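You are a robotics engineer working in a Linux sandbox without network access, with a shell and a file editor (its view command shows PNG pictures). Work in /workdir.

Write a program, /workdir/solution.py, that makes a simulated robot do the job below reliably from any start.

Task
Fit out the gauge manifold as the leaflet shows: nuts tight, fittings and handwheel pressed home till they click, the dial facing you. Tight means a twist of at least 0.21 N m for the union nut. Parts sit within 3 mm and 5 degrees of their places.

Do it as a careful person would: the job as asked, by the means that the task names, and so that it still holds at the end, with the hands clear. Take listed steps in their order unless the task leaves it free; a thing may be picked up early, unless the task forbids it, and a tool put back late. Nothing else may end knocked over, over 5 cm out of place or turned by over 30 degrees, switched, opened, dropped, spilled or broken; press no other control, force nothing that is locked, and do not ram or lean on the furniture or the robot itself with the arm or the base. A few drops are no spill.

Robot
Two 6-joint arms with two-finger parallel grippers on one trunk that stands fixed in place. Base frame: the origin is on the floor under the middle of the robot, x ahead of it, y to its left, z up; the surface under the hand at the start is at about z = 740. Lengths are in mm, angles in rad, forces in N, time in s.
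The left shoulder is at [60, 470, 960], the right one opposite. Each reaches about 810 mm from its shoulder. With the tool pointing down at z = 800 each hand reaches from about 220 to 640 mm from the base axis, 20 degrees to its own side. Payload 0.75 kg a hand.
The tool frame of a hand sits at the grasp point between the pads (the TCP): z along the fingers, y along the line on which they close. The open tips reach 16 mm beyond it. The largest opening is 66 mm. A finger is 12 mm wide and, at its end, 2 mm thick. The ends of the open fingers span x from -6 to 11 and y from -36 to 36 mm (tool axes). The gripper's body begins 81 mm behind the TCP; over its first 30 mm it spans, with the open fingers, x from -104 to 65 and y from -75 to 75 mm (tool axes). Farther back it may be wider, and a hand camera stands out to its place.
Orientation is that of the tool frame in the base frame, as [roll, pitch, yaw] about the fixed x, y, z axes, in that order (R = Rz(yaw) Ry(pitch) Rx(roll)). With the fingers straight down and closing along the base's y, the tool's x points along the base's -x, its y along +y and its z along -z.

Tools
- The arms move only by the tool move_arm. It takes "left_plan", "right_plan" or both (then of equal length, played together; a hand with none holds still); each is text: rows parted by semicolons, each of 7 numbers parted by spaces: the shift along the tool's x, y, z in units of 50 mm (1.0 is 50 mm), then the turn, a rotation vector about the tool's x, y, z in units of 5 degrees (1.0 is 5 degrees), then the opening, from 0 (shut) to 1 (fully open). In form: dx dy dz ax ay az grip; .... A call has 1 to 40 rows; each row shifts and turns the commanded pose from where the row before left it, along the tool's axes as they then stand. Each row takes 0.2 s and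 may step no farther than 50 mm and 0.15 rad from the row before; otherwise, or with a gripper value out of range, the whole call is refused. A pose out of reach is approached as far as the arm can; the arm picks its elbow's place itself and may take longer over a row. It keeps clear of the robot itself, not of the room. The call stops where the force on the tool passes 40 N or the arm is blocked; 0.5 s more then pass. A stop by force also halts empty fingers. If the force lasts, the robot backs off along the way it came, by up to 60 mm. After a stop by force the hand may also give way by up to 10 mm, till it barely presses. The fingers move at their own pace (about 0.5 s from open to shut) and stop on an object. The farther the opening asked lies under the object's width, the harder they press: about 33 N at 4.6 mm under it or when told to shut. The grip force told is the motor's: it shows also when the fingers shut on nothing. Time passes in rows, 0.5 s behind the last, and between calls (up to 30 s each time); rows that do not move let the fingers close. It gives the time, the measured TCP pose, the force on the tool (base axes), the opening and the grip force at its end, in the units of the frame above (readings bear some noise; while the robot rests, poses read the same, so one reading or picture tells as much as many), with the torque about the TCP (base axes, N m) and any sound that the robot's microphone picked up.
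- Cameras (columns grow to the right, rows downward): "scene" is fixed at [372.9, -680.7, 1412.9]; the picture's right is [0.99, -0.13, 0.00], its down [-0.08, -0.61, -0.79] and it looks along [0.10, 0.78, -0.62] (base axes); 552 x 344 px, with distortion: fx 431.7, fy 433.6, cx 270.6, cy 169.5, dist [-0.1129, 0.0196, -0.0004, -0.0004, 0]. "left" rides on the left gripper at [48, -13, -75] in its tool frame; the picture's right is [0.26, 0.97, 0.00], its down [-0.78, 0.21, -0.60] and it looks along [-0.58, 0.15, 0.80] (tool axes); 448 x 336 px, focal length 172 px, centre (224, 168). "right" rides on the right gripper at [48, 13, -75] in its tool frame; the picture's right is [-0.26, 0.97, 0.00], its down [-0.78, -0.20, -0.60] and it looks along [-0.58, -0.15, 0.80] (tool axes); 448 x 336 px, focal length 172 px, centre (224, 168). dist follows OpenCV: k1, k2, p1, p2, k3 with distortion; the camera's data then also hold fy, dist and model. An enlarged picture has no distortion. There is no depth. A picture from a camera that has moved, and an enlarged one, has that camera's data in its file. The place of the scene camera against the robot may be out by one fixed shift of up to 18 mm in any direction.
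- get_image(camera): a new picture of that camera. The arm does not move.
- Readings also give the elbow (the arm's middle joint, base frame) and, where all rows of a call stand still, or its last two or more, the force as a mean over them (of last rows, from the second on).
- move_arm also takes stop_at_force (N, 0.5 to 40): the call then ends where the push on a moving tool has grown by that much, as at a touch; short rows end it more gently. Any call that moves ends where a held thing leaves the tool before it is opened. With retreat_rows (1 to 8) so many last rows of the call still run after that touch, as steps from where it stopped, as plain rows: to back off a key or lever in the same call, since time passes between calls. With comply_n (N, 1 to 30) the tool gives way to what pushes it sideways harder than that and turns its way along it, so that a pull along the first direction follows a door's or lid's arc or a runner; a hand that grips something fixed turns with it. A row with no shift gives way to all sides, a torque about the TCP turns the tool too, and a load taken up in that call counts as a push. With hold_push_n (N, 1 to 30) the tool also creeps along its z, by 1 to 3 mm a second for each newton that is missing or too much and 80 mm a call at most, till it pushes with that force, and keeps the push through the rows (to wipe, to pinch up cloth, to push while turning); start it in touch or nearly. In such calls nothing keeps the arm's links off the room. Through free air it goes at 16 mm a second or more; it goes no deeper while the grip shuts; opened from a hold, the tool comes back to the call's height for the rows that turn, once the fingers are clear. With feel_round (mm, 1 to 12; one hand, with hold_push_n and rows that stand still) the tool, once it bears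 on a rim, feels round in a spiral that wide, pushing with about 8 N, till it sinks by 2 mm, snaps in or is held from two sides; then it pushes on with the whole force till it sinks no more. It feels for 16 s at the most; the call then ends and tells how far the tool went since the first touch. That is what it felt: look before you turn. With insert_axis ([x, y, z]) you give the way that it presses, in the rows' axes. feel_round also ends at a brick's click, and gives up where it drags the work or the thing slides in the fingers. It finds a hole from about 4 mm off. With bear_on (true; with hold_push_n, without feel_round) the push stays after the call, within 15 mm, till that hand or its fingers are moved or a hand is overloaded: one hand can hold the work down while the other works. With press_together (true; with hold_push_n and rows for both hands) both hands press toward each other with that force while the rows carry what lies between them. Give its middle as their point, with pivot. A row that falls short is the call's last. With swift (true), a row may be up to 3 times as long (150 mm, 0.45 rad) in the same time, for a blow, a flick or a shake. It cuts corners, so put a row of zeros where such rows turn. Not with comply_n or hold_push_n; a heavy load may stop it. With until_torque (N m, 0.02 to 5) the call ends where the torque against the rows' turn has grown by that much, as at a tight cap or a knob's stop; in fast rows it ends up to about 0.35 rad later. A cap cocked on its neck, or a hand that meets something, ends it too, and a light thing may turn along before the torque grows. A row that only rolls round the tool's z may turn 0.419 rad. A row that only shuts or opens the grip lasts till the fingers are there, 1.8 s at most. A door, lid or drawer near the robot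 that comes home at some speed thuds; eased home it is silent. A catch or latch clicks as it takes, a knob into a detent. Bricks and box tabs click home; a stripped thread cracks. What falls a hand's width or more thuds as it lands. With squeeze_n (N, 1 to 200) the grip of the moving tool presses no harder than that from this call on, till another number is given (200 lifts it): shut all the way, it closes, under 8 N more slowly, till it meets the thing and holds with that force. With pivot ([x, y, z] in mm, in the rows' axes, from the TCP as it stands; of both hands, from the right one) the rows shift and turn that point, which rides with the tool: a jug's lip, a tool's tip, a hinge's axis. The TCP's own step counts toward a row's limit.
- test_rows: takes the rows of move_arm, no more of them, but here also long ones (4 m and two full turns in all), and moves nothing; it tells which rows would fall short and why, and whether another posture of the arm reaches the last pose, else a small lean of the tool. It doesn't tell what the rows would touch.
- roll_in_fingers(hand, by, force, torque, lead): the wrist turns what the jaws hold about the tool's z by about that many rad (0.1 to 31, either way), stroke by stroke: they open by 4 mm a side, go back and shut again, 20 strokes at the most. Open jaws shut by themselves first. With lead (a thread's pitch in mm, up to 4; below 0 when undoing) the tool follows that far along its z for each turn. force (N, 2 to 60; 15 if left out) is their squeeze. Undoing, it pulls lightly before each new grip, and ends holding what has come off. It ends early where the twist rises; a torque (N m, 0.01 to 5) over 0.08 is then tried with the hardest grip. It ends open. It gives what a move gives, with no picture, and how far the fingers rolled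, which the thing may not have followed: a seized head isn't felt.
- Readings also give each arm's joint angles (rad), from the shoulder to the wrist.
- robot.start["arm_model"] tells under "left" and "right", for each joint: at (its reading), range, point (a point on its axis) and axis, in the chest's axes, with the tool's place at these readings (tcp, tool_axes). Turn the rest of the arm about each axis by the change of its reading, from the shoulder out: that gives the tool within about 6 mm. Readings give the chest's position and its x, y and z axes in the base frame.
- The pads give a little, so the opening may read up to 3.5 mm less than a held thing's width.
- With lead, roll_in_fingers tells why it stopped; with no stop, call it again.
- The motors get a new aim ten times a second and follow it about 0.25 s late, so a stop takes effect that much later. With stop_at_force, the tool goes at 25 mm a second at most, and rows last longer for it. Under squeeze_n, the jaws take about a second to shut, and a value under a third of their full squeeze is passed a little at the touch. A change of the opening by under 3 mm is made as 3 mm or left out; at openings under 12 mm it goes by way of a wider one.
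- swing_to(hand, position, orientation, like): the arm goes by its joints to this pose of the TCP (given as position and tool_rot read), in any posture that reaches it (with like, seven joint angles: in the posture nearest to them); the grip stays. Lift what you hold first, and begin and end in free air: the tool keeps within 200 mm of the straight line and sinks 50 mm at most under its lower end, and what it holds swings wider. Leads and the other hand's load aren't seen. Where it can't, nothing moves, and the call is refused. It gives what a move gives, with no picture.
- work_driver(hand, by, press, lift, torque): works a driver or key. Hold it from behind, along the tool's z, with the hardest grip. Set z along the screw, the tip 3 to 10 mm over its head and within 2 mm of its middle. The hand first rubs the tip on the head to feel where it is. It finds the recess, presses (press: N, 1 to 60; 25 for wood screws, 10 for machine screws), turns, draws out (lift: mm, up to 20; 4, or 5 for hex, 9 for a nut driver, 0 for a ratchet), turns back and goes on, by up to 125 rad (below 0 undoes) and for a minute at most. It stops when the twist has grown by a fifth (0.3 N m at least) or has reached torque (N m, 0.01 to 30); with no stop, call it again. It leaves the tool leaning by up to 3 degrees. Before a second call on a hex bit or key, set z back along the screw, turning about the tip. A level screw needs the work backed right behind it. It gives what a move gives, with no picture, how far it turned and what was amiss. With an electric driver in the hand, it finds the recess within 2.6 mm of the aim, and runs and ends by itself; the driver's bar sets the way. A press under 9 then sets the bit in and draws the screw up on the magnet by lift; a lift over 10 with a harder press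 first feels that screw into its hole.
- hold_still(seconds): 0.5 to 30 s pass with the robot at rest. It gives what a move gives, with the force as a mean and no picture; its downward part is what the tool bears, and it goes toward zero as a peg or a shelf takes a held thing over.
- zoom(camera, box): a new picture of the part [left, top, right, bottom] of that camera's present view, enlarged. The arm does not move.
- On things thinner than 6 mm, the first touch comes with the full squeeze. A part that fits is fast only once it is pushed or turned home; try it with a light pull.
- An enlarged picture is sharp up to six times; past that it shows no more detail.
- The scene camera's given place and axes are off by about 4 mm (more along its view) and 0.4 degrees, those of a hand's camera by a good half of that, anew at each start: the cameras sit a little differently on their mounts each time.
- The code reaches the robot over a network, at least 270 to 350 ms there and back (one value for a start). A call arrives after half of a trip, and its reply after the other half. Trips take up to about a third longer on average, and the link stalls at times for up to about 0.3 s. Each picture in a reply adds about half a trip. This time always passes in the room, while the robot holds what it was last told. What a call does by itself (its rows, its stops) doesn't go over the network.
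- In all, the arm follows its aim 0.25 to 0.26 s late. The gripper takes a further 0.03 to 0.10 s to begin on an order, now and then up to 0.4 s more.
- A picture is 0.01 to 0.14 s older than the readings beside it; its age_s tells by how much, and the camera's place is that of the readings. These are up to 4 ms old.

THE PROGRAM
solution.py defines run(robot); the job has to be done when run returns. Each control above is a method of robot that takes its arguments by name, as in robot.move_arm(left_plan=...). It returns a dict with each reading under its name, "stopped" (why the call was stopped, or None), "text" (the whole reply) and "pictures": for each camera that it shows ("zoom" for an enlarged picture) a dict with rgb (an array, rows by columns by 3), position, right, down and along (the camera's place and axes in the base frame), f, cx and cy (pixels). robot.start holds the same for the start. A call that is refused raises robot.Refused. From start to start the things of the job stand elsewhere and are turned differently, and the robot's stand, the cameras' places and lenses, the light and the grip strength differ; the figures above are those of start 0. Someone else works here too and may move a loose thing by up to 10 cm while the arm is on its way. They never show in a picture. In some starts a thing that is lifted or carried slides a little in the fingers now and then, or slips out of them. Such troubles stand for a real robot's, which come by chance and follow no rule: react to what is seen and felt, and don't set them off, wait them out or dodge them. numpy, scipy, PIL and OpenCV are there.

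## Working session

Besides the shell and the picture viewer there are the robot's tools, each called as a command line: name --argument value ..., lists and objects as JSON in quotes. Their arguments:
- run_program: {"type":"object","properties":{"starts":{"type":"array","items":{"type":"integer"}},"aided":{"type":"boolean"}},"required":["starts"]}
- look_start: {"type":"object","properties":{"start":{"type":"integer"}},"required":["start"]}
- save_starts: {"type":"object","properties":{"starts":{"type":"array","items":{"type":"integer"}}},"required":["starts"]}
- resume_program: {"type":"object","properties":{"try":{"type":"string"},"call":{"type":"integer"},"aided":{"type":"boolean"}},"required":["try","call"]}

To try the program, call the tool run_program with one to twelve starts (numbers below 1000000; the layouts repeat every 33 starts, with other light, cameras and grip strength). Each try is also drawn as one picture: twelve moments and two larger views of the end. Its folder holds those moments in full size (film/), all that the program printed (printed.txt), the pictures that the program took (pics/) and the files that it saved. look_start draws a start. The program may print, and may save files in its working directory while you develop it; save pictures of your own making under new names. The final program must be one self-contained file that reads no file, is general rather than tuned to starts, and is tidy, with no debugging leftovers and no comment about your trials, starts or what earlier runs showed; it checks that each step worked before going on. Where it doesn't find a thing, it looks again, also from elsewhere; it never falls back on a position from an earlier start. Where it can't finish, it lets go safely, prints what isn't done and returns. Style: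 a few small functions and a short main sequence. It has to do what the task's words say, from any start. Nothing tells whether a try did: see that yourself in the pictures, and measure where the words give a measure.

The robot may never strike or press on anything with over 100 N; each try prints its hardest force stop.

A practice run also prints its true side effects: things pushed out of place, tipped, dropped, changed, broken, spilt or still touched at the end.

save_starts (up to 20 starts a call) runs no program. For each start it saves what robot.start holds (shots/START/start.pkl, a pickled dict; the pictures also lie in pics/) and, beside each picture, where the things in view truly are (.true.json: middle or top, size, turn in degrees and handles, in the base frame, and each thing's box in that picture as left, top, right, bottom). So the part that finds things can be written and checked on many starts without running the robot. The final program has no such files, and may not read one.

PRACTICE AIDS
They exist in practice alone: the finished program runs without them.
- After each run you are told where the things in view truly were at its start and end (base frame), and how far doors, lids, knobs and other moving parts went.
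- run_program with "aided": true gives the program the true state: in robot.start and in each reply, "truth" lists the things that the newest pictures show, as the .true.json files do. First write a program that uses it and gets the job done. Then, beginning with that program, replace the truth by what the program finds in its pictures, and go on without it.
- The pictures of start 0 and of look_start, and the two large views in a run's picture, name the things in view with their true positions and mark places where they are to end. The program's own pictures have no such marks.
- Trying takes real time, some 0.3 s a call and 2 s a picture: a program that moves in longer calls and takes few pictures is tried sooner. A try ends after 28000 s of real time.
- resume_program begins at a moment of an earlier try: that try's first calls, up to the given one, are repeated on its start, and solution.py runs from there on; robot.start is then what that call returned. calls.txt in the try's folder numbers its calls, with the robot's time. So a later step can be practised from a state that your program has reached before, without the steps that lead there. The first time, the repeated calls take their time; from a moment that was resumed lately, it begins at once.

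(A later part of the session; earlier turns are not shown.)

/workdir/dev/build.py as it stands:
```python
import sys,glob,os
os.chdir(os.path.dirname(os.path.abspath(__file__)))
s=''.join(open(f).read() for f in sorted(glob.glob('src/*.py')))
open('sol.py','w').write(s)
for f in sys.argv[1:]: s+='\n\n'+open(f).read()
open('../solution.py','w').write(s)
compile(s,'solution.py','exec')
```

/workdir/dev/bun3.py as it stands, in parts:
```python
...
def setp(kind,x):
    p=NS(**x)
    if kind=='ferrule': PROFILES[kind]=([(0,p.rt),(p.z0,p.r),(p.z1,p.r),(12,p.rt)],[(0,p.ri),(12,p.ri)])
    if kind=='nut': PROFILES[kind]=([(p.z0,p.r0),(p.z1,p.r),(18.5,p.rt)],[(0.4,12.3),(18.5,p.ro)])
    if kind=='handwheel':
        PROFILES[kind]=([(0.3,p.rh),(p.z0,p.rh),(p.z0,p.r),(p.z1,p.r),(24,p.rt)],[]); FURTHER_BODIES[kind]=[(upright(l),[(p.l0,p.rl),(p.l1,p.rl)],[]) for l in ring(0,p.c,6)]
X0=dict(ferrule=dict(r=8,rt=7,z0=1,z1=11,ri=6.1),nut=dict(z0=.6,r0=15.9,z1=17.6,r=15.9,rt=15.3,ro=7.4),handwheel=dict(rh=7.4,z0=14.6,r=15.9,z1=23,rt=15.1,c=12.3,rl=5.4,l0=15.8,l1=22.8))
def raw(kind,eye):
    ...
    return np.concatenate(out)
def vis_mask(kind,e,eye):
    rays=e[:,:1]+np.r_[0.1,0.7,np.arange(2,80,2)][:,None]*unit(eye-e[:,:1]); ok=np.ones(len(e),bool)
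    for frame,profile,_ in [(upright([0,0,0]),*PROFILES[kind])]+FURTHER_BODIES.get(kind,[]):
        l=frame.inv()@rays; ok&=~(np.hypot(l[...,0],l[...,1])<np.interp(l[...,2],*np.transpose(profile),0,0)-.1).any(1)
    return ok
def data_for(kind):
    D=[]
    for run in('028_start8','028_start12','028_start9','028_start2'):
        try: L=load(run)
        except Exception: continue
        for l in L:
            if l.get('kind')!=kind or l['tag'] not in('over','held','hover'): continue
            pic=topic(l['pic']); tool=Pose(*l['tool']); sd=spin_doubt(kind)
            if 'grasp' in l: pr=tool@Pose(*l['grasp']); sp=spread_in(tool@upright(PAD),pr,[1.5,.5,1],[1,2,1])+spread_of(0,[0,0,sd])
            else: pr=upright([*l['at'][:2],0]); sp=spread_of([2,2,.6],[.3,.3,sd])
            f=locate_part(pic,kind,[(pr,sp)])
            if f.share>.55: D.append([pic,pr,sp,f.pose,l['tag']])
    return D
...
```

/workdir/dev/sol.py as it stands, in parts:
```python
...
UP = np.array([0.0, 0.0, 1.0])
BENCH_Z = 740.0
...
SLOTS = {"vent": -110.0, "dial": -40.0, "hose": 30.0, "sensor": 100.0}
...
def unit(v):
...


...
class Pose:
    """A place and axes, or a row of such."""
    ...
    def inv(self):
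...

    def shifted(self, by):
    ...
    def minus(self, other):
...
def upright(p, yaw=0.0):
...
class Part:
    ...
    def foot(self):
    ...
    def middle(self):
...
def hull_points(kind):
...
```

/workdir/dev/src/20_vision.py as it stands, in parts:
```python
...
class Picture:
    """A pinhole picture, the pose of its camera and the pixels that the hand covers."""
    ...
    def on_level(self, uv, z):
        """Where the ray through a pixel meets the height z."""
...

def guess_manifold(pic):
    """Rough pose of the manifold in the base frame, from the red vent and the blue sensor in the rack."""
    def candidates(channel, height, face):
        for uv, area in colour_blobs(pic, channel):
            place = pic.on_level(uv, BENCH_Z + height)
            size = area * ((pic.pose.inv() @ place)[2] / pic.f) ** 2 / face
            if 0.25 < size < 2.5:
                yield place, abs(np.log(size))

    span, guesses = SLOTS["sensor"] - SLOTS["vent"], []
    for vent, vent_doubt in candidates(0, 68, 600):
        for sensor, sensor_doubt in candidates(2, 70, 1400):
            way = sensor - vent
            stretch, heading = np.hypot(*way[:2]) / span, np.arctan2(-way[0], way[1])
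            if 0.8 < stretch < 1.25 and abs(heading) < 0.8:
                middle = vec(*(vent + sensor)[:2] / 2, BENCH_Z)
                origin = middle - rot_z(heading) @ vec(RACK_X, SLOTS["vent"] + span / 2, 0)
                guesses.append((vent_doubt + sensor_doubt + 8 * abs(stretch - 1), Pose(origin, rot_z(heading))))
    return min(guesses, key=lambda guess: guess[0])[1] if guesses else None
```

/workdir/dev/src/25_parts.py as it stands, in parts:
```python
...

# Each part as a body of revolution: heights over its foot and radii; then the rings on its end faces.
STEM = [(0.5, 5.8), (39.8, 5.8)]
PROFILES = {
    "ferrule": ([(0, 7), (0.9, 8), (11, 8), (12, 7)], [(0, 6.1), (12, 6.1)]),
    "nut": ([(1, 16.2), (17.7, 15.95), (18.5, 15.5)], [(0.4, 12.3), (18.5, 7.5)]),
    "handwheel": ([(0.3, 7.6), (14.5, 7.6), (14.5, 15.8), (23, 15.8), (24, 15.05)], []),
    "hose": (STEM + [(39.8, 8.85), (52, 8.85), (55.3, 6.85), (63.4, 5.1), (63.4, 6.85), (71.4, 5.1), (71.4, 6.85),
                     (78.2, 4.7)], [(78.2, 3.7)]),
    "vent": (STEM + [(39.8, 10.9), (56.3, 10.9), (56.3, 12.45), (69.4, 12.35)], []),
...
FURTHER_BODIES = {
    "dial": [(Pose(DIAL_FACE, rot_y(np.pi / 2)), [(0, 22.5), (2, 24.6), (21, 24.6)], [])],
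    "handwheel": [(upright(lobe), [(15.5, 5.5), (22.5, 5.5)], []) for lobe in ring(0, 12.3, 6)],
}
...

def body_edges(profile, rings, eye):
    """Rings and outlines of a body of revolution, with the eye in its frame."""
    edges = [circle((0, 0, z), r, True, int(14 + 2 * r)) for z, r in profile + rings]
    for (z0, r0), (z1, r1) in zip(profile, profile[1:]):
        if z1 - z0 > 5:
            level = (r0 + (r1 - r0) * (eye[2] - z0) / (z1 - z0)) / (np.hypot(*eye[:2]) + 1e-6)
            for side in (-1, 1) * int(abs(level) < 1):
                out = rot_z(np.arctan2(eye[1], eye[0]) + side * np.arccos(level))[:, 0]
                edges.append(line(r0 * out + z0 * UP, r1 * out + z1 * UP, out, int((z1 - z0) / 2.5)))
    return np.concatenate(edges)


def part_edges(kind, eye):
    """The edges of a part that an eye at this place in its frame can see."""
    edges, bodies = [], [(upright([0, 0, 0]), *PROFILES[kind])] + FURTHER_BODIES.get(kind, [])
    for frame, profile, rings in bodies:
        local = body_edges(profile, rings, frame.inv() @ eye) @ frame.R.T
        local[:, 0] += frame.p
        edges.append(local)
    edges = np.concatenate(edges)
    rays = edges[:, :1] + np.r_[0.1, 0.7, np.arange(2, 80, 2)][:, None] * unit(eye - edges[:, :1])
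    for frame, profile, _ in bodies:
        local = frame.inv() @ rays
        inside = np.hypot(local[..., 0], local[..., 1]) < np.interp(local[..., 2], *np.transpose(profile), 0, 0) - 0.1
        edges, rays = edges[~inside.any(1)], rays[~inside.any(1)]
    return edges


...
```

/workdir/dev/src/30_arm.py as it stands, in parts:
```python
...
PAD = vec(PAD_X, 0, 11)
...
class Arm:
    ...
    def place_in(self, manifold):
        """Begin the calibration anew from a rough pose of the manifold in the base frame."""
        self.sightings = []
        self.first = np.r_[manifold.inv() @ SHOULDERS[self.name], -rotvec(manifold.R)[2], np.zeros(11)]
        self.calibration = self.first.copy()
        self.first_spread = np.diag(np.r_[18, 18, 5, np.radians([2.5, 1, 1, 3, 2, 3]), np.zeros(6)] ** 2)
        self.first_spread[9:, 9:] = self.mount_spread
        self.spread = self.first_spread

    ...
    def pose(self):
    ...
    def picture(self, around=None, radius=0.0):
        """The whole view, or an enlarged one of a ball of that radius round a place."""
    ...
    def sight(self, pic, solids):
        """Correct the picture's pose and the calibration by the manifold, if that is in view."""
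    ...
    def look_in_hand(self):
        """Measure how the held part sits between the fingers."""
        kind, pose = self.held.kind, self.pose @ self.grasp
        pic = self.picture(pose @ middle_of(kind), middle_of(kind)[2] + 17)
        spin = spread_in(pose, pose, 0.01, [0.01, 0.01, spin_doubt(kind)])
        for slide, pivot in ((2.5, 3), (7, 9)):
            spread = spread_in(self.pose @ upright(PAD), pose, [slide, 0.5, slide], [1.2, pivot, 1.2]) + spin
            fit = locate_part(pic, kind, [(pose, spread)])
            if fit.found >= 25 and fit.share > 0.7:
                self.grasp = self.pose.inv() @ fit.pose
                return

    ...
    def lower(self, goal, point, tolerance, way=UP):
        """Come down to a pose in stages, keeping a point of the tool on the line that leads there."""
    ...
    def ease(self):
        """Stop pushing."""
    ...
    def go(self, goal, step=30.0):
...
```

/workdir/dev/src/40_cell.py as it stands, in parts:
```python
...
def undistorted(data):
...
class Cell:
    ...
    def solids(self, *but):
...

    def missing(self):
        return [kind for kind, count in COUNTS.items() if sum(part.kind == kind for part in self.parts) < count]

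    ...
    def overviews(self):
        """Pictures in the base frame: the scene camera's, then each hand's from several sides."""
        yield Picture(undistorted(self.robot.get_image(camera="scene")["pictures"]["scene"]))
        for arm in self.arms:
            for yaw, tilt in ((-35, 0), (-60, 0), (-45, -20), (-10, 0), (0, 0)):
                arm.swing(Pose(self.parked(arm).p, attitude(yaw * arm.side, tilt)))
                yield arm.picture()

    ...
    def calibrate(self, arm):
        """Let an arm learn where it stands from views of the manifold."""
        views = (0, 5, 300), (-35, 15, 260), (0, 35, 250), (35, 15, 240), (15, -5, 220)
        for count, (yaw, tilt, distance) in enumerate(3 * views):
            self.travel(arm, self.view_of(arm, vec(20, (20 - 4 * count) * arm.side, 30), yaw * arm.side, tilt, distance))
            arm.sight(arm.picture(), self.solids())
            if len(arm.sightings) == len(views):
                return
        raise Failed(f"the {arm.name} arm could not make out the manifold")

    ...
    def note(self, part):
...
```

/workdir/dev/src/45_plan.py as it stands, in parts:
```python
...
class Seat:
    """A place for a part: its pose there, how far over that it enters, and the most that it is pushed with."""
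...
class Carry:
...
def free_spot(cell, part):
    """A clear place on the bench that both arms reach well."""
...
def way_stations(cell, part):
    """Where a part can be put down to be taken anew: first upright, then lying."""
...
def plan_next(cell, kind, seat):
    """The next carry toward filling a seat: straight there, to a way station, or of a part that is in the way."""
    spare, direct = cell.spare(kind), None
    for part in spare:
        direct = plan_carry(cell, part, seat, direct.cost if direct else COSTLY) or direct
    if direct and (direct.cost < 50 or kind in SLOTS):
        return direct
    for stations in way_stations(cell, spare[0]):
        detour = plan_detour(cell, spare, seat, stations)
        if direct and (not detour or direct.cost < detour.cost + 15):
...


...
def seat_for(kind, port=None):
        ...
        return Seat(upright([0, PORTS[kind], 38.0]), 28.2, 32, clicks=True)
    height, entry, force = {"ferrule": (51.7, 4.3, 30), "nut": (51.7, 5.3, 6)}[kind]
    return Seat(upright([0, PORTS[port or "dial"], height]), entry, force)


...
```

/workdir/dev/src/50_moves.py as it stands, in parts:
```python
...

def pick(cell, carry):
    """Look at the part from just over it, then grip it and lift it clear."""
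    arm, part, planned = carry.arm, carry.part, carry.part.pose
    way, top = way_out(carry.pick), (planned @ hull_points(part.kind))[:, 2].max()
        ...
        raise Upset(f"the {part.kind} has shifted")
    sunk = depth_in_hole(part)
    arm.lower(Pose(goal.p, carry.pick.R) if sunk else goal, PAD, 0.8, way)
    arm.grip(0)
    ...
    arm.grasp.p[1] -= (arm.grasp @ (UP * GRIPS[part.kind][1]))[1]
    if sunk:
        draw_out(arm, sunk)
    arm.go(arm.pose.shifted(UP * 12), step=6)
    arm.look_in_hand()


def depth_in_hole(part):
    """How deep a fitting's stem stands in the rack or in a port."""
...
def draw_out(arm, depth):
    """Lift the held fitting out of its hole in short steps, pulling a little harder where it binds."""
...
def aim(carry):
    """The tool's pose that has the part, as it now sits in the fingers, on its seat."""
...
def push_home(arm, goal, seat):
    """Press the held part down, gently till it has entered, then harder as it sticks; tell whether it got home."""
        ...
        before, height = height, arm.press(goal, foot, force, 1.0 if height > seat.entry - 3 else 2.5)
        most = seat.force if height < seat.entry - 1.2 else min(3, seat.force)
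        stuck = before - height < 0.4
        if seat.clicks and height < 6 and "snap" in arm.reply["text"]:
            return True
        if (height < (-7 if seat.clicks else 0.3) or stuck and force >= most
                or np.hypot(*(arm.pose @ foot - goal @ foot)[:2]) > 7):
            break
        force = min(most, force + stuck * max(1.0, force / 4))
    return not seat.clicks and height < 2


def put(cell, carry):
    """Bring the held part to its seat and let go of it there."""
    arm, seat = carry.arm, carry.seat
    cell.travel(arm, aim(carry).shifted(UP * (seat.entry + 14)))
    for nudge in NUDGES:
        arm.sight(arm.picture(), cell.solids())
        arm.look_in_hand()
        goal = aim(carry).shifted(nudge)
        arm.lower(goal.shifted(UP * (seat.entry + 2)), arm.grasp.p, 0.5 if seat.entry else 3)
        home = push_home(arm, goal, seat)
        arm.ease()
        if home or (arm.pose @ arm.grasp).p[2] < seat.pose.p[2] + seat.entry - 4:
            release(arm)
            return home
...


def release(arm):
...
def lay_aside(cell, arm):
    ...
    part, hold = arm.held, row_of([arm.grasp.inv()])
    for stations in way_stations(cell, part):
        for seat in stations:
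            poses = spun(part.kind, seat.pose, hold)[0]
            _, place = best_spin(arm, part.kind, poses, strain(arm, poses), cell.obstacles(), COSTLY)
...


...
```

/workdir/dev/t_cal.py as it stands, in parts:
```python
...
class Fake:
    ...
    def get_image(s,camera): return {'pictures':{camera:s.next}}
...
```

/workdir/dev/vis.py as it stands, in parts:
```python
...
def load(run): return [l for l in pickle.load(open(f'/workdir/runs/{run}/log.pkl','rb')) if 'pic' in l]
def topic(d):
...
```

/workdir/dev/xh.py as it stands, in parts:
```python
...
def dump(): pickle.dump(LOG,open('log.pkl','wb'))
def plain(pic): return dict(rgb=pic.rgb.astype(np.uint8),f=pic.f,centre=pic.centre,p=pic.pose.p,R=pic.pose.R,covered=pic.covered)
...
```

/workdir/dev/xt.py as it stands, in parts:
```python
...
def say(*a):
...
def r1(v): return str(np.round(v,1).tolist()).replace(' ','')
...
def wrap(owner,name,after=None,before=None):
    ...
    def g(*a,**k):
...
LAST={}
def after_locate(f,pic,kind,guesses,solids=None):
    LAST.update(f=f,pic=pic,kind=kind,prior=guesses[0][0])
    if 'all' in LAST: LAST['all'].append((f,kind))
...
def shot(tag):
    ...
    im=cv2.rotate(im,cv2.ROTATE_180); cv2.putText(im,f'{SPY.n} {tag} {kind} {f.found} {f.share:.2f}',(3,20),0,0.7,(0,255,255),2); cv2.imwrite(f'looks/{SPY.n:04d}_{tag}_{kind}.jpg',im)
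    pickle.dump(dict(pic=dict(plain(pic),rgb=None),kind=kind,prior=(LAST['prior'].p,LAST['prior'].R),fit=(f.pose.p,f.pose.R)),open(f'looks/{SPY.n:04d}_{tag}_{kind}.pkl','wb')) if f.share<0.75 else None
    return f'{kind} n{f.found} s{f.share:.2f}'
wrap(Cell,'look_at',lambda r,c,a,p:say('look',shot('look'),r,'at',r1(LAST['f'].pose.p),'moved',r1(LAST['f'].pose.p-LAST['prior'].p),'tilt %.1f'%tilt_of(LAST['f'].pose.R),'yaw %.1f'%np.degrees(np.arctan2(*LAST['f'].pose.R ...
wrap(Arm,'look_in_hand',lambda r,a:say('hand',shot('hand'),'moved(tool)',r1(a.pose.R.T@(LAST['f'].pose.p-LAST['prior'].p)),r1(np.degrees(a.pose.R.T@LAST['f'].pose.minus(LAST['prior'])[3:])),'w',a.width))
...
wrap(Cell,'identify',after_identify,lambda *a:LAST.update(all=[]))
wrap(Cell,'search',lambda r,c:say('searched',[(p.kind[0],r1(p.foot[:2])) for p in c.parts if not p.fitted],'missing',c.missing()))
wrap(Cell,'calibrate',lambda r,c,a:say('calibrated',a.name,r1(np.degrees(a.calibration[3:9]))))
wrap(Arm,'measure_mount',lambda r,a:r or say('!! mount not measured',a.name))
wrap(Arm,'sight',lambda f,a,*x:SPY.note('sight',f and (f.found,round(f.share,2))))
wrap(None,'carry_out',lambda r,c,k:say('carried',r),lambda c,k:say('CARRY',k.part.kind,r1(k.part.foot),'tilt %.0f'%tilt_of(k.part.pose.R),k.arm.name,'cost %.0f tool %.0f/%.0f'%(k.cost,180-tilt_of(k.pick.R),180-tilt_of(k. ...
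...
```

View /tmp/a.png

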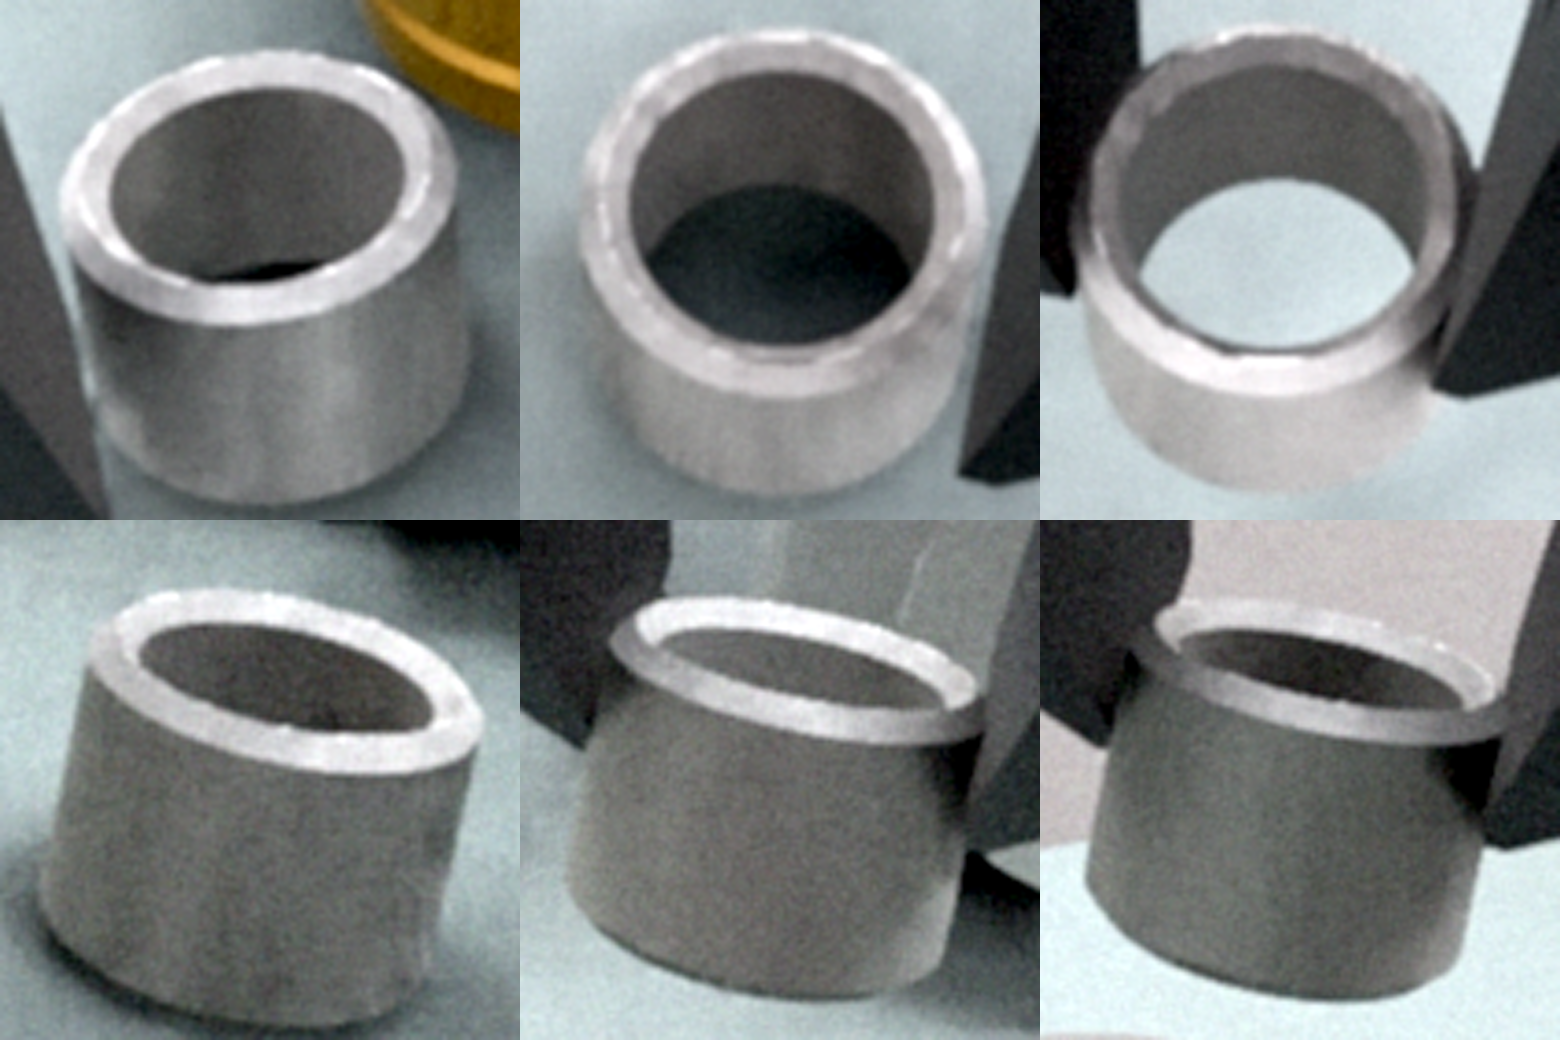

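```bash
cd /workdir/dev; python3 - <<'E'
import re
f='src/25_parts.py'; s=open(f).read()
s=s.replace('''# Each part as a body of revolution: heights over its foot and radii; then the rings on its end faces.''','''# Each part as a body of revolution: heights over its foot and radii, outside and in its bore.''')
s=s.replace('''    "ferrule": ([(0, 7), (0.9, 8), (11, 8), (12, 7)], [(0, 6.1), (12, 6.1)]),
    "nut": ([(1, 16.2), (17.7, 15.95), (18.5, 15.5)], [(0.4, 12.3), (18.5, 7.5)]),''','''    "ferrule": ([(0, 7.05), (0.9, 8), (11.1, 8), (12, 7.05)], [(0, 7.05), (0.9, 6.1), (11.1, 6.1), (12, 7.05)]),
    "nut": ([(1, 16.2), (17.7, 15.95), (18.5, 15.5)], [(0.4, 12.3), (14, 12.3), (14, 6.5), (17.5, 6.5), (18.5, 7.5)]),''')
s=s.replace("(78.2, 4.7)], [(78.2, 3.7)]),","(78.2, 4.7)], [(0.5, 3.7), (78.2, 3.7)]),")
s=s.replace('''def body_edges(profile, rings, eye):''','''def body_edges(profile, bore, eye):''').replace("for z, r in profile + rings]","for z, r in dict.fromkeys(profile + bore)]")
s=s.replace('''    for frame, profile, rings in bodies:
        local = body_edges(profile, rings, frame''','''    for frame, profile, bore in bodies:
        local = body_edges(profile, bore, frame''')
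s=s.replace('''    rays = edges[:, :1] + np.r_[0.1, 0.7, np.arange(2, 80, 2)][:, None] * unit(eye - edges[:, :1])
    for frame, profile, _ in bodies:
        local = frame.inv() @ rays
        inside = np.hypot(local[..., 0], local[..., 1]) < np.interp(local[..., 2], *np.transpose(profile), 0, 0) - 0.1
        edges, rays = edges[~inside.any(1)], rays[~inside.any(1)]
''','''    rays = edges[:, :1] + np.geomspace(0.4, 80, 40)[:, None] * unit(eye - edges[:, :1])
    for frame, profile, bore in bodies:
        x, y, z = np.moveaxis(frame.inv() @ rays, -1, 0)
        outer, inner = (np.interp(z, *np.transpose(wall), 0, 0) if wall else -1 for wall in (profile, bore))
        free = ~((inner + 0.05 < np.hypot(x, y)) & (np.hypot(x, y) < outer - 0.05)).any(1)
        edges, rays = edges[free], rays[free]
''')
open(f,'w').write(s)
f='bun3.py'; s=open(f).read()
s=s.replace("PROFILES[kind]=([(0,p.rt),(p.z0,p.r),(p.z1,p.r),(12,p.rt)],[(0,p.ri),(12,p.ri)])","PROFILES[kind]=([(0,p.rt),(p.z0,p.r),(p.z1,p.r),(12,p.rt)],[(0,p.rt),(p.i0,p.ri),(p.i1,p.ri),(12,p.rt)])")
s=s.replace("[(0.4,12.3),(18.5,p.ro)])","[(0.4,12.3),(p.i0,12.3),(p.i0,p.ri),(p.i1,p.ri),(18.5,p.ro)])")
s=s.replace("ferrule=dict(r=8,rt=7,z0=1,z1=11,ri=6.1)","ferrule=dict(r=8,rt=7.05,z0=.9,z1=11.1,ri=6.1,i0=.9,i1=11.1)").replace("rt=15.3,ro=7.4)","rt=15.3,ro=7.4,ri=6.5,i0=14,i1=17.5)")
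a=s.index("def vis_mask"); b=s.index("def data_for")
s=s[:a]+'''def vis_mask(kind,e,eye):
    rays=e[:,:1]+np.geomspace(0.4,80,40)[:,None]*unit(eye-e[:,:1]); ok=np.ones(len(e),bool)
    for frame,profile,bore in [(upright([0,0,0]),*PROFILES[kind])]+FURTHER_BODIES.get(kind,[]):
        x,y,z=np.moveaxis(frame.inv()@rays,-1,0); o,i=(np.interp(z,*np.transpose(w),0,0) if w else -1 for w in (profile,bore))
        ok&=~((i+.05<np.hypot(x,y))&(np.hypot(x,y)<o-.05)).any(1)
    return ok
'''+s[b:]
open(f,'w').write(s)
E
python3 build.py; tail -12 bun3.py; python3 bun3.py ferrule nut 2>&1 | tail -22; python3 t_fer.py
```

```text
            f=lambda ee,P:((pic.project(P@ee[ok,0])-uv[ok])*nm[ok]).sum(1)
            Jp=np.array([f(e,pose.nudged(s))/s.sum() for s in np.diag([1e-2]*3+[1e-4]*3)]).T; Jx=[]
            for k in keys: setp(kind,dict(x,**{k:x[k]+.01})); Jx.append(f(raw(kind,eye),pose)/.01)
            Jx=np.array(Jx).T; S=np.linalg.inv(sp); A=Jp.T@(w[:,None]*Jp)+S; B=Jp.T@(w[:,None]*Jx); b=Jp.T@(w*off)-S@pose.minus(pr)
            H+=Jx.T@(w[:,None]*Jx)-B.T@np.linalg.solve(A,B); g+=Jx.T@(w*off)-B.T@np.linalg.solve(A,b); blocks.append((A,B,b))
        dx=np.linalg.solve(H,g); x={k:x[k]+v for k,v in zip(keys,dx)}
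        for d,(A,B,b) in zip(D,blocks): d[3]=d[3].nudged(np.linalg.solve(A,b-B@dx))
    print(kind,len(D),{k:'%.2f±%.2f'%(x[k],s) for k,s in zip(keys,np.sqrt(np.diag(np.linalg.inv(H))))}); setp(kind,x)
    for pic,pr,sp,_,tag in D:
        f=locate_part(pic,kind,[(pr,sp+spread_of(2,2))]); print('   ',tag,f.found,'%.2f'%f.share,'along ray %.1f'%(unit(pr.p-pic.pose.p)@(f.pose.p-pr.p)),f.pose.p-pr.p,np.degrees(f.pose.minus(pr)[3:5]))
if __name__=='__main__':
    for kind in sys.argv[1:]: setp(kind,X0[kind]); solve(kind,data_for(kind),X0[kind])
    hover 62 0.86 along ray 1.5 [ 0.91  0.61 -0.99] [-0.41 -0.3 ]
    over 103 0.88 along ray -0.3 [-0.28  0.13  0.15] [-0.11 -0.09]
    held 80 0.90 along ray -0.1 [0.46 0.68 0.08] [-0.3  -0.91]
    hover 76 0.85 along ray -0.3 [0.03 0.79 0.25] [-0.02 -0.49]
    over 82 0.90 along ray -0.2 [-0.27  0.6  -0.52] [-0.2 -0.1]
    held 66 0.94 along ray -1.7 [0.29 1.78 0.02] [ 0.23 -0.2 ]
    hover 63 0.88 along ray -1.2 [-1.02 -0.92 -0.17] [0.05 0.34]
nut 14 {'z0': '1.01±0.14', 'r0': '16.28±0.05', 'z1': '17.66±0.04', 'r': '15.89±0.04', 'rt': '15.41±0.04', 'ro': '7.47±0.02', 'ri': '6.59±0.02', 'i0': '14.40±0.10', 'i1': '17.26±0.03'}
    over 167 0.88 along ray 0.9 [ 1.7  -0.18 -0.36] [ 0.47 -0.57]
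    held 118 0.79 along ray 0.9 [ 0.87  0.28 -0.55] [ 0.04 -0.71]
    over 161 0.83 along ray -0.1 [-0.07  0.39  0.02] [-0.15 -0.57]
    held 124 0.81 along ray 0.1 [ 0.19  0.61 -0.16] [ 0.04 -0.92]
    hover 122 0.80 along ray 0.1 [ 0.09  0.63 -0.14] [ 0.15 -0.88]
    over 162 0.87 along ray 0.4 [ 0.67 -0.14 -0.19] [ 0.09 -0.44]
    held 118 0.82 along ray 0.7 [ 0.47  0.56 -0.33] [ 0.46 -0.2 ]
    over 160 0.85 along ray -0.9 [-0.67 -0.32  0.64] [ 0.13 -0.33]
    held 122 0.82 along ray -0.8 [-0.32 -0.51  0.58] [ 0.13 -0.37]
    over 170 0.89 along ray -0.1 [0.43 0.06 0.25] [-0.35 -0.44]
    held 132 0.90 along ray 0.0 [ 0.48 -0.28  0.24] [-0.52 -0.47]
    hover 117 0.80 along ray -0.0 [ 0.49 -0.18  0.28] [-0.4  -0.41]
    over 166 0.88 along ray -1.0 [-1.28  1.47  0.77] [ 0.06 -0.38]
    held 120 0.81 along ray -0.7 [-0.72 -0.2   0.45] [-0.53 -0.02]
over [0.9  0.9  0.91 0.9  0.9 ] ray [-1.   -0.9  -1.01 -0.94 -0.93] tilt [0.54 0.46 0.48 0.55 0.51] 0.29s
held [0.87 0.9  0.8  0.9  0.9 ] ray [0.54 0.57 0.58 0.56 0.62] tilt [0.67 0.78 0.73 0.68 0.6 ] 0.27s
hover [0.84 0.87 0.87 0.89 0.91] ray [1.08 1.27 1.1  1.37 1.36] tilt [0.86 1.05 0.96 0.92 1.12] 0.28s
over [0.85 0.85 0.87 0.86 0.87] ray [-0.36 -0.37 -0.47 -0.35 -0.51] tilt [0.35 0.33 0.34 0.33 0.3 ] 0.30s
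held [0.9  0.91 0.89 0.89 0.91] ray [-0.38 -0.2  -0.37 -0.3  -0.24] tilt [0.89 0.94 0.95 0.97 0.95] 0.30s
hover [0.87 0.85 0.87 0.83 0.87] ray [-0.43 -0.48 -0.41 -0.36 -0.29] tilt [0.55 0.39 0.63 0.55 0.59] 0.30s
over [0.89 0.89 0.89 0.88 0.89] ray [-1.23 -1.22 -1.3  -1.18 -1.29] tilt [0.41 0.47 0.37 0.48 0.39] 0.26s
held [0.89 0.9  0.89 0.89 0.91] ray [-1.3  -1.11 -1.19 -1.04 -1.14] tilt [0.03 0.27 0.15 0.12 0.11] 0.26s
hover [0.91 0.86 0.88 0.86 0.89] ray [-0.51 -0.33 -0.53 -0.35 -0.43] tilt [0.53 0.51 0.59 0.47 0.52] 0.26s
```

View /tmp/a.png

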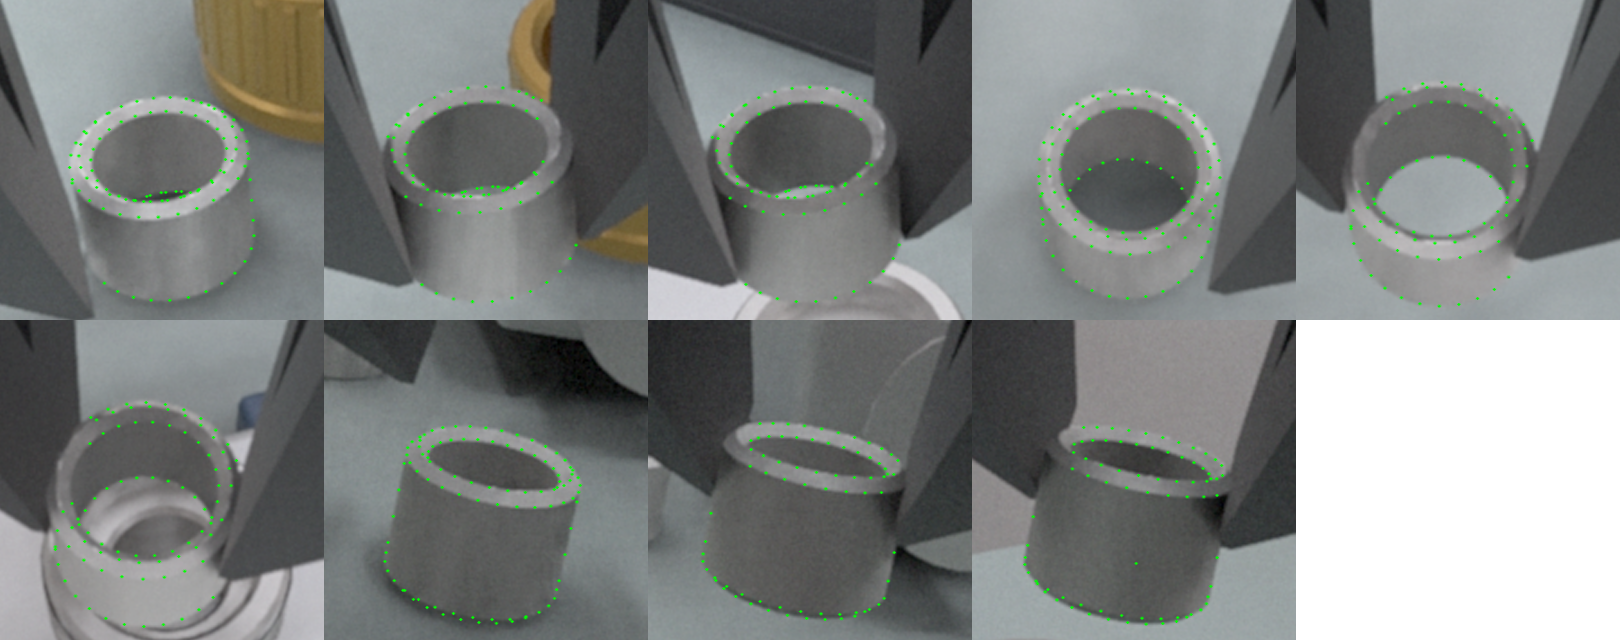

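```bash
cd /workdir/dev; python3 bun3.py ferrule 2>&1 | head -1
python3 - <<'E'
def sub(f,*pairs):
    s=open('src/'+f).read()
    for a,b in pairs:
        assert s.count(a)==1,(f,a,s.count(a))
        s=s.replace(a,b)
    open('src/'+f,'w').write(s)
sub('25_parts.py',('''([(1, 16.2), (17.7, 15.95), (18.5, 15.5)], [(0.4, 12.3), (14, 12.3), (14, 6.5), (17.5, 6.5), (18.5, 7.5)])''','''([(1, 16.2), (17.7, 15.9), (18.5, 15.4)], [(0.4, 12.3), (14.4, 12.3), (14.4, 6.6), (17.3, 6.6), (18.5, 7.5)])'''))
sub('20_vision.py',('''def guess_manifold(pic):
    """Rough pose of the manifold in the base frame, from the red vent and the blue sensor in the rack."""''','''def guess_manifold(pic, bench=BENCH_Z):
    """Rough pose of the manifold in the picture's frame, from the red vent and the blue sensor in the rack."""'''),
("pic.on_level(uv, BENCH_Z + height)","pic.on_level(uv, bench + height)"),("/ 2, BENCH_Z)","/ 2, bench)"))
sub('30_arm.py',("        self.sightings = []\n","        self.manifold, self.sightings = manifold, []\n"),
("for slide, pivot in ((2.5, 3), (7, 9)):","for slide, pivot in ((1.5, 2.5), (7, 9)):"))
sub('40_cell.py',('''        yield Picture(undistorted(self.robot.get_image(camera="scene")["pictures"]["scene"]))
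''','''        yield Picture(undistorted(self.robot.start["pictures"]["scene"]))
        yield Picture(undistorted(self.robot.get_image(camera="scene")["pictures"]["scene"]))
'''),
('''            arm.sight(arm.picture(), self.solids())
            if len(arm''','''            if not arm.sightings and (better := guess_manifold(arm.picture(), 0)) and np.linalg.norm(better.p) < 150:
                arm.place_in(arm.manifold @ better)
            arm.sight(arm.picture(), self.solids())
            if len(arm'''),
('''    def missing(self):''','''    def occupant(self, place):
        """The loose part that is on or over a place on the manifold, if any."""
        return next((part for part in self.parts if not part.fitted and part.middle[2] > 40
                     and np.hypot(*(part.middle - place)[:2]) < 22), None)

    def missing(self):'''))
sub('45_plan.py',('''    spare, direct = cell.spare(kind), None
''','''    spare, direct, occupant = cell.spare(kind), None, cell.occupant(seat.pose.p)
    if occupant:
        kind, spare = occupant.kind, [occupant]
        seat = seat if occupant in cell.spare(kind) else next(way_stations(cell, occupant))[0]
'''),
('{"ferrule": (51.7, 4.3, 30)','{"ferrule": (50.7, 5.3, 30)'))
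s=open('src/45_plan.py').read()
s=s.replace('''    if occupant:
        kind, spare = occupant.kind, [occupant]
        seat = seat if occupant in cell.spare(kind) else next(way_stations(cell, occupant))[0]
''','''    if occupant:
        seat = seat if occupant in spare else next(way_stations(cell, occupant))[0]
        spare = [occupant]
''').replace("if direct and (direct.cost < 50 or kind in SLOTS):","if direct and (direct.cost < 50 or kind in SLOTS or occupant):")
open('src/45_plan.py','w').write(s)
sub('50_moves.py',('''def pick(cell, carry):
    """Look at the part from just over it, then grip it and lift it clear."""''','''def take_hold(cell, carry):
    """Look at the part from just over it, then grip it."""'''),
('''    sunk = depth_in_hole(part)
    arm.lower(Pose(goal.p, carry.pick.R) if sunk else goal, PAD, 0.8, way)''','''    arm.lower(Pose(goal.p, carry.pick.R) if depth_in_hole(part) else goal, PAD, 0.8, way)'''),
('''    if sunk:
        draw_out(arm, sunk)
    arm.go(''','''

def lift(arm):
    if depth := depth_in_hole(arm.held):
        draw_out(arm, depth)
    arm.go('''),
('''        most = seat.force if height < seat.entry - 1.2 else min(3, seat.force)
        stuck = before - height < 0.4
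        if seat.clicks and height < 6 and "snap" in arm.reply["text"]:
            return True
        if (height < (-7 if seat.clicks else 0.3) or stuck and force >= most
                or np.hypot(*(arm.pose @ foot - goal @ foot)[:2]) > 7):
            break
        force = min(most, force + stuck * max(1.0, force / 4))
    return not seat.clicks and height < 2
''','''        most = min(seat.force, 3 if height > seat.entry - 1.2 else 8 if height < 1 and not seat.clicks else np.inf)
        stuck, drift = before - height < 0.4, np.hypot(*(arm.pose @ foot - goal @ foot)[:2])
        if seat.clicks and height < 6 and "snap" in arm.reply["text"]:
            return True
        if height < (-7 if seat.clicks else -1.5) or stuck and force >= most or drift > (7 if seat.clicks else 3.5):
            break
        force = min(max(most, force), force + stuck * max(1.0, force / 4))
    return height < 2 and (force >= seat.force or not seat.clicks)
'''),
('''    pick(cell, carry)
    home = put(cell, carry)
''','''    arm, seat = carry.arm, carry.seat
    take_hold(cell, carry)
    off = carry.part.foot - seat.pose.p
    if carry.part.standing and np.hypot(*off[:2]) < 2 and off[2] < seat.entry - 1:
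        home = push_home(arm, aim(Carry(0, arm, carry.part, seat, arm.pose, arm.pose)), seat)
        arm.ease()
        release(arm)
    else:
        lift(arm)
        home = put(cell, carry)
'''),
('''    for stations in way_stations(cell, part):
        for seat in stations:
            poses''','''    as_held = Pose(free_spot(cell, part), (arm.pose @ arm.grasp).R)
    anyhow = Seat(as_held.shifted(-UP * (as_held @ hull_points(part.kind))[:, 2].min()))
    for stations in (*way_stations(cell, part), [anyhow]):
        for seat in stations:
            poses'''))
s=open('xt.py').read()
s=s.replace('''pickle.dump(dict(pic=dict(plain(pic),rgb=None),kind=kind,prior=(LAST['prior'].p,LAST['prior'].R),fit=(f.pose.p,f.pose.R)),open(f'looks/{SPY.n:04d}_{tag}_{kind}.pkl','wb')) if f.share<0.75 else None''',
'''pickle.dump(dict(pic=packed(pic),kind=kind,guesses=[(g.p,g.R,s) for g,s in LAST['guesses']],solids=LAST['solids'],fit=(f.pose.p,f.pose.R)),open(f'looks/{SPY.n:04d}_{tag}_{kind}.pkl','wb'))''')
s=s.replace("LAST={}\n","LAST={}\ndef packed(pic): return dict(plain(pic),rgb=cv2.imencode('.jpg',pic.rgb.astype(np.uint8),[cv2.IMWRITE_JPEG_QUALITY,97])[1],covered=cv2.imencode('.png',pic.covered)[1])\n")
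s=s.replace("prior=guesses[0][0])","prior=guesses[0][0],guesses=guesses,solids=solids)")
s=s.replace("wrap(Arm,'sight',lambda f,a,*x:SPY.note('sight',f and (f.found,round(f.share,2))))",
"""def after_sight(f,a,pic,solids):
    (SPY.note if f else say)('sight',f and (f.found,round(f.share,2),r1(f.pose.minus(LAST['cam'])[:3]),r1(np.degrees(f.pose.minus(LAST['cam'])[3:]))))
    pickle.dump(dict(pic=packed(pic),solids=solids,ok=bool(f)),open(f'looks/{SPY.n:04d}_wide.pkl','wb'))
wrap(Arm,'sight',after_sight,lambda a,pic,s:LAST.update(cam=pic.pose))""")
s=s.replace("LAST['f'].pose.p-LAST['prior'].p),'tilt %.1f'","LAST['f'].pose.p-LAST['prior'].p),'tilt %.1f'")
s=s.replace("wrap(Cell,'search',lambda r,c:say('searched',[(p.kind[0],r1(p.foot[:2])) for p in c.parts if not p.fitted],'missing',c.missing()))","wrap(Cell,'search',lambda r,c:say('searched',' '.join(p.kind[0]+'%.0f,%.0f'%tuple(p.foot[:2]) for p in c.parts if not p.fitted),'missing',c.missing()))")
open('xt.py','w').write(s)
s=open('vis.py').read()
s+='''def unpack(f):
    d=pickle.load(open(f,'rb')); p=d['pic']; d['pic']=topic(dict(p,rgb=cv2.imdecode(p['rgb'],1),covered=cv2.imdecode(p['covered'],0)))
    if 'guesses' in d: d['guesses']=[(Pose(a,b),s) for a,b,s in d['guesses']]; d['fit']=Pose(*d['fit'])
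    return d
'''
open('vis.py','w').write(s)
E
python3 build.py xh.py xt.py; python3 t_dry.py 0 | tail -20; df -h /workdir | tail -1
```

```text
ferrule 9 {'r': '8.08±0.03', 'rt': '7.05±0.03', 'z0': '0.66±0.05', 'z1': '10.92±0.04', 'ri': '6.05±0.03', 'i0': '0.95±0.09', 'i1': '10.91±0.03'}
0 [460.   0.] 13 8s fer[68, 208] l c16 t0/0 r6.5/1.2 | fer[-71, 46] l c21 t6/6 r6.5/1.4 | fer[-55, 8] r c31 t16/16 r6.5/1.3 | fer[162, 145] l c53 t30/30 r6.0/1.2 | nut[37, -20] r c45 t12/12 r2.3/10.7
/dev/vda        252G  3.0G   79G   4% /
```

```bash
cd /workdir/dev; sed -i 's/"ferrule": (\[(0, 7.05), (0.9, 8), (11.1, 8), (12, 7.05)\], \[(0, 7.05), (0.9, 6.1), (11.1, 6.1), (12, 7.05)\])/"ferrule": ([(0, 7.05), (0.8, 8.05), (11, 8.05), (12, 7.05)], [(0, 7.05), (1, 6.05), (11, 6.05), (12, 7.05)])/' src/25_parts.py; grep -n '"ferrule": (\[' src/25_parts.py; python3 build.py xh.py xt.py
```

```text
8:    "ferrule": ([(0, 7.05), (0.8, 8.05), (11, 8.05), (12, 7.05)], [(0, 7.05), (1, 6.05), (11, 6.05), (12, 7.05)]),
```

run_program --starts '[0,7,14,15]'

```text
start 0: the program ran to its end; ended at 1090 s after 620 calls; force stops 0; side effects: none; picture: runs/030_start0/film.png
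truly, at the start (base frame, mm): sealing ferrule middle [389.0, 46.0, 746.0], turned 141.0 degrees; sealing ferrule middle [405.0, 8.0, 746.0], turned 50.0 degrees; sealing ferrule middle [622.0, 145.0, 746.0], turned -171.0 degrees; sealing ferrule middle [528.0, 208.0, 746.0], turned -154.0 degrees; union nut middle [318.0, -62.0, 749.0], turned 62.0 degrees; dial gauge middle [570.0, -40.0, 792.0], turned -90.0 degrees; union nut middle [572.0, -219.0, 749.0], turned 45.0 degrees; vacuum sensor middle [570.0, 100.0, 792.0], turned -90.0 degrees; union nut middle [497.0, -20.0, 749.0], turned 105.0 degrees; vent fitting middle [570.0, -110.0, 779.0], turned -90.0 degrees; union nut middle [267.0, 81.0, 749.0], turned -156.0 degrees; hose nozzle middle [570.0, 30.0, 783.0], turned -90.0 degrees; valve handwheel middle [296.0, -142.0, 752.0], turned 15.0 degrees
truly, at the end (base frame, mm): sealing ferrule middle [460.0, 53.0, 797.0], turned 52.0 degrees; sealing ferrule middle [460.0, -78.0, 797.0], turned 173.0 degrees; sealing ferrule middle [460.0, -12.0, 797.0], turned 180.0 degrees; union nut middle [460.0, 54.0, 797.0], turned -72.0 degrees; dial gauge middle [570.0, -40.0, 792.0], turned -90.0 degrees; union nut middle [460.0, -12.0, 797.0], turned -133.0 degrees; vacuum sensor middle [570.0, 100.0, 792.0], turned -90.0 degrees; union nut middle [497.0, -20.0, 749.0], turned 105.0 degrees; vent fitting middle [570.0, -110.0, 779.0], turned -90.0 degrees; union nut middle [460.0, 120.0, 797.0], turned 75.0 degrees; hose nozzle middle [570.0, 30.0, 783.0], turned -90.0 degrees; valve handwheel middle [296.0, -142.0, 752.0], turned 15.0 degrees; wear plate middle [560.0, -635.0, 752.0], turned -90.0 degrees
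Stopped: fitting the nut did not succeed. Not done: nut (hose port), hose, vent, dial, sensor, handwheel

start 7: the program ran to its end; ended at 753 s after 438 calls; force stops 4, the hardest at 40 N; side effects: none; picture: runs/030_start7/film.png
truly, at the start (base frame, mm): sealing ferrule middle [415.0, 280.0, 746.0], turned 79.0 degrees; sealing ferrule middle [525.0, 254.0, 746.0], turned 103.0 degrees; sealing ferrule middle [371.0, 125.0, 746.0], turned -33.0 degrees; sealing ferrule middle [293.0, 232.0, 746.0], turned 140.0 degrees; union nut middle [406.0, 66.0, 749.0], turned 64.0 degrees; dial gauge middle [570.0, 60.0, 792.0], turned -90.0 degrees; union nut middle [515.0, -121.0, 749.0], turned 36.0 degrees; vacuum sensor middle [570.0, 200.0, 792.0], turned -90.0 degrees; union nut middle [412.0, -143.0, 749.0], turned -173.0 degrees; vent fitting middle [570.0, -10.0, 779.0], turned -90.0 degrees; union nut middle [366.0, 202.0, 749.0], turned -115.0 degrees; hose nozzle middle [570.0, 130.0, 783.0], turned -90.0 degrees; valve handwheel middle [292.0, -171.0, 752.0], turned 96.0 degrees
truly, at the end (base frame, mm): sealing ferrule middle [461.0, 88.0, 797.0], turned 65.0 degrees; sealing ferrule middle [461.0, 22.0, 797.0], turned 78.0 degrees; sealing ferrule middle [461.0, 154.0, 797.0], turned -26.0 degrees; sealing ferrule middle [461.0, 219.0, 797.0], turned 152.0 degrees; union nut middle [460.0, 154.0, 797.0], turned -98.0 degrees; dial gauge middle [570.0, 60.0, 792.0], turned -90.0 degrees; union nut middle [460.0, 88.0, 801.0], turned 75.0 degrees; vacuum sensor middle [570.0, 200.0, 792.0], turned -90.0 degrees; union nut middle [412.0, -143.0, 749.0], turned -173.0 degrees; vent fitting middle [570.0, -10.0, 779.0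], turned -90.0 degrees; union nut middle [460.0, 220.0, 797.0], turned 108.0 degrees; hose nozzle middle [570.0, 130.0, 783.0], turned -90.0 degrees; valve handwheel middle [292.0, -171.0, 752.0], turned 96.0 degrees; wear plate middle [560.0, -535.0, 752.0], turned -90.0 degrees
Stopped: the hand could not be freed. Not done: nut (vent port), nut (hose port), hose, vent, dial, sensor, handwheel

start 14: the program ran to its end; ended at 1411 s after 808 calls; force stops 11, the hardest at 42 N; side effects: manifold gauge is still touched; picture: runs/030_start14/film.png
truly, at the start (base frame, mm): sealing ferrule middle [325.0, 112.0, 746.0], turned -177.0 degrees; sealing ferrule middle [490.0, 215.0, 746.0], turned -122.0 degrees; sealing ferrule middle [298.0, -135.0, 746.0], turned 121.0 degrees; sealing ferrule middle [350.0, 211.0, 746.0], turned -45.0 degrees; union nut middle [347.0, 57.0, 749.0], turned -75.0 degrees; dial gauge middle [570.0, -40.0, 792.0], turned -90.0 degrees; union nut middle [632.0, 127.0, 749.0], turned 40.0 degrees; vacuum sensor middle [570.0, 100.0, 792.0], turned -90.0 degrees; union nut middle [390.0, -20.0, 749.0], turned 64.0 degrees; vent fitting middle [570.0, -110.0, 779.0], turned -90.0 degrees; union nut middle [339.0, -215.0, 749.0], turned 9.0 degrees; hose nozzle middle [570.0, 30.0, 783.0], turned -90.0 degrees; valve handwheel middle [304.0, -20.0, 752.0], turned -18.0 degrees
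truly, at the end (base frame, mm): sealing ferrule middle [460.0, 120.0, 797.0], turned -165.0 degrees; sealing ferrule middle [460.0, 53.0, 797.0], turned -140.0 degrees; sealing ferrule middle [460.0, -78.0, 797.0], turned -82.0 degrees; union nut middle [460.0, 120.0, 797.0], turned 97.0 degrees; dial gauge middle [460.0, 119.0, 826.0], turned -91.0 degrees; union nut middle [460.0, -78.0, 797.0], turned 179.0 degrees; vacuum sensor middle [570.0, 100.0, 792.0], turned -90.0 degrees; union nut middle [460.0, 54.0, 797.0], turned -80.0 degrees; vent fitting middle [460.0, -12.0, 813.0], turned -83.0 degrees; union nut middle [460.0, -12.0, 797.0], turned -135.0 degrees; hose nozzle middle [460.0, -78.0, 817.0], turned -117.0 degrees; valve handwheel middle [304.0, -20.0, 752.0], turned -18.0 degrees; leaflet middle [786.0, -76.0, 873.0], turned -87.0 degrees
Stopped: the hand could not be freed. Not done: dial, sensor, handwheel

start 15: the program ran to its end; ended at 1491 s after 907 calls; force stops 0; side effects: none; picture: runs/030_start15/film.png
truly, at the start (base frame, mm): sealing ferrule middle [385.0, 84.0, 746.0], turned 150.0 degrees; sealing ferrule middle [399.0, 151.0, 746.0], turned 125.0 degrees; sealing ferrule middle [510.0, -106.0, 746.0], turned -79.0 degrees; sealing ferrule middle [515.0, -48.0, 746.0], turned -15.0 degrees; union nut middle [389.0, -38.0, 749.0], turned 78.0 degrees; dial gauge middle [570.0, -90.0, 792.0], turned -90.0 degrees; union nut middle [408.0, -111.0, 749.0], turned 7.0 degrees; vacuum sensor middle [570.0, 50.0, 792.0], turned -90.0 degrees; union nut middle [321.0, -181.0, 749.0], turned 43.0 degrees; vent fitting middle [570.0, -160.0, 779.0], turned -90.0 degrees; union nut middle [278.0,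 -261.0, 749.0], turned 84.0 degrees; hose nozzle middle [570.0, -20.0, 783.0], turned -90.0 degrees; valve handwheel middle [317.0, -110.0, 752.0], turned 138.0 degrees
truly, at the end (base frame, mm): sealing ferrule middle [460.0, 4.0, 797.0], turned 147.0 degrees; dial gauge middle [460.0, 70.0, 826.0], turned -90.0 degrees; union nut middle [460.0, -128.0, 797.0], turned -118.0 degrees; vacuum sensor middle [460.0, 4.0, 826.0], turned -128.0 degrees; union nut middle [460.0, 4.0, 797.0], turned -161.0 degrees; vent fitting middle [460.0, -62.0, 813.0], turned -74.0 degrees; union nut middle [460.0, -62.0, 797.0], turned -112.0 degrees; hose nozzle middle [460.0, -128.0, 817.0], turned -61.0 degrees; valve handwheel middle [460.0, -190.0, 802.0], turned 110.0 degrees
```

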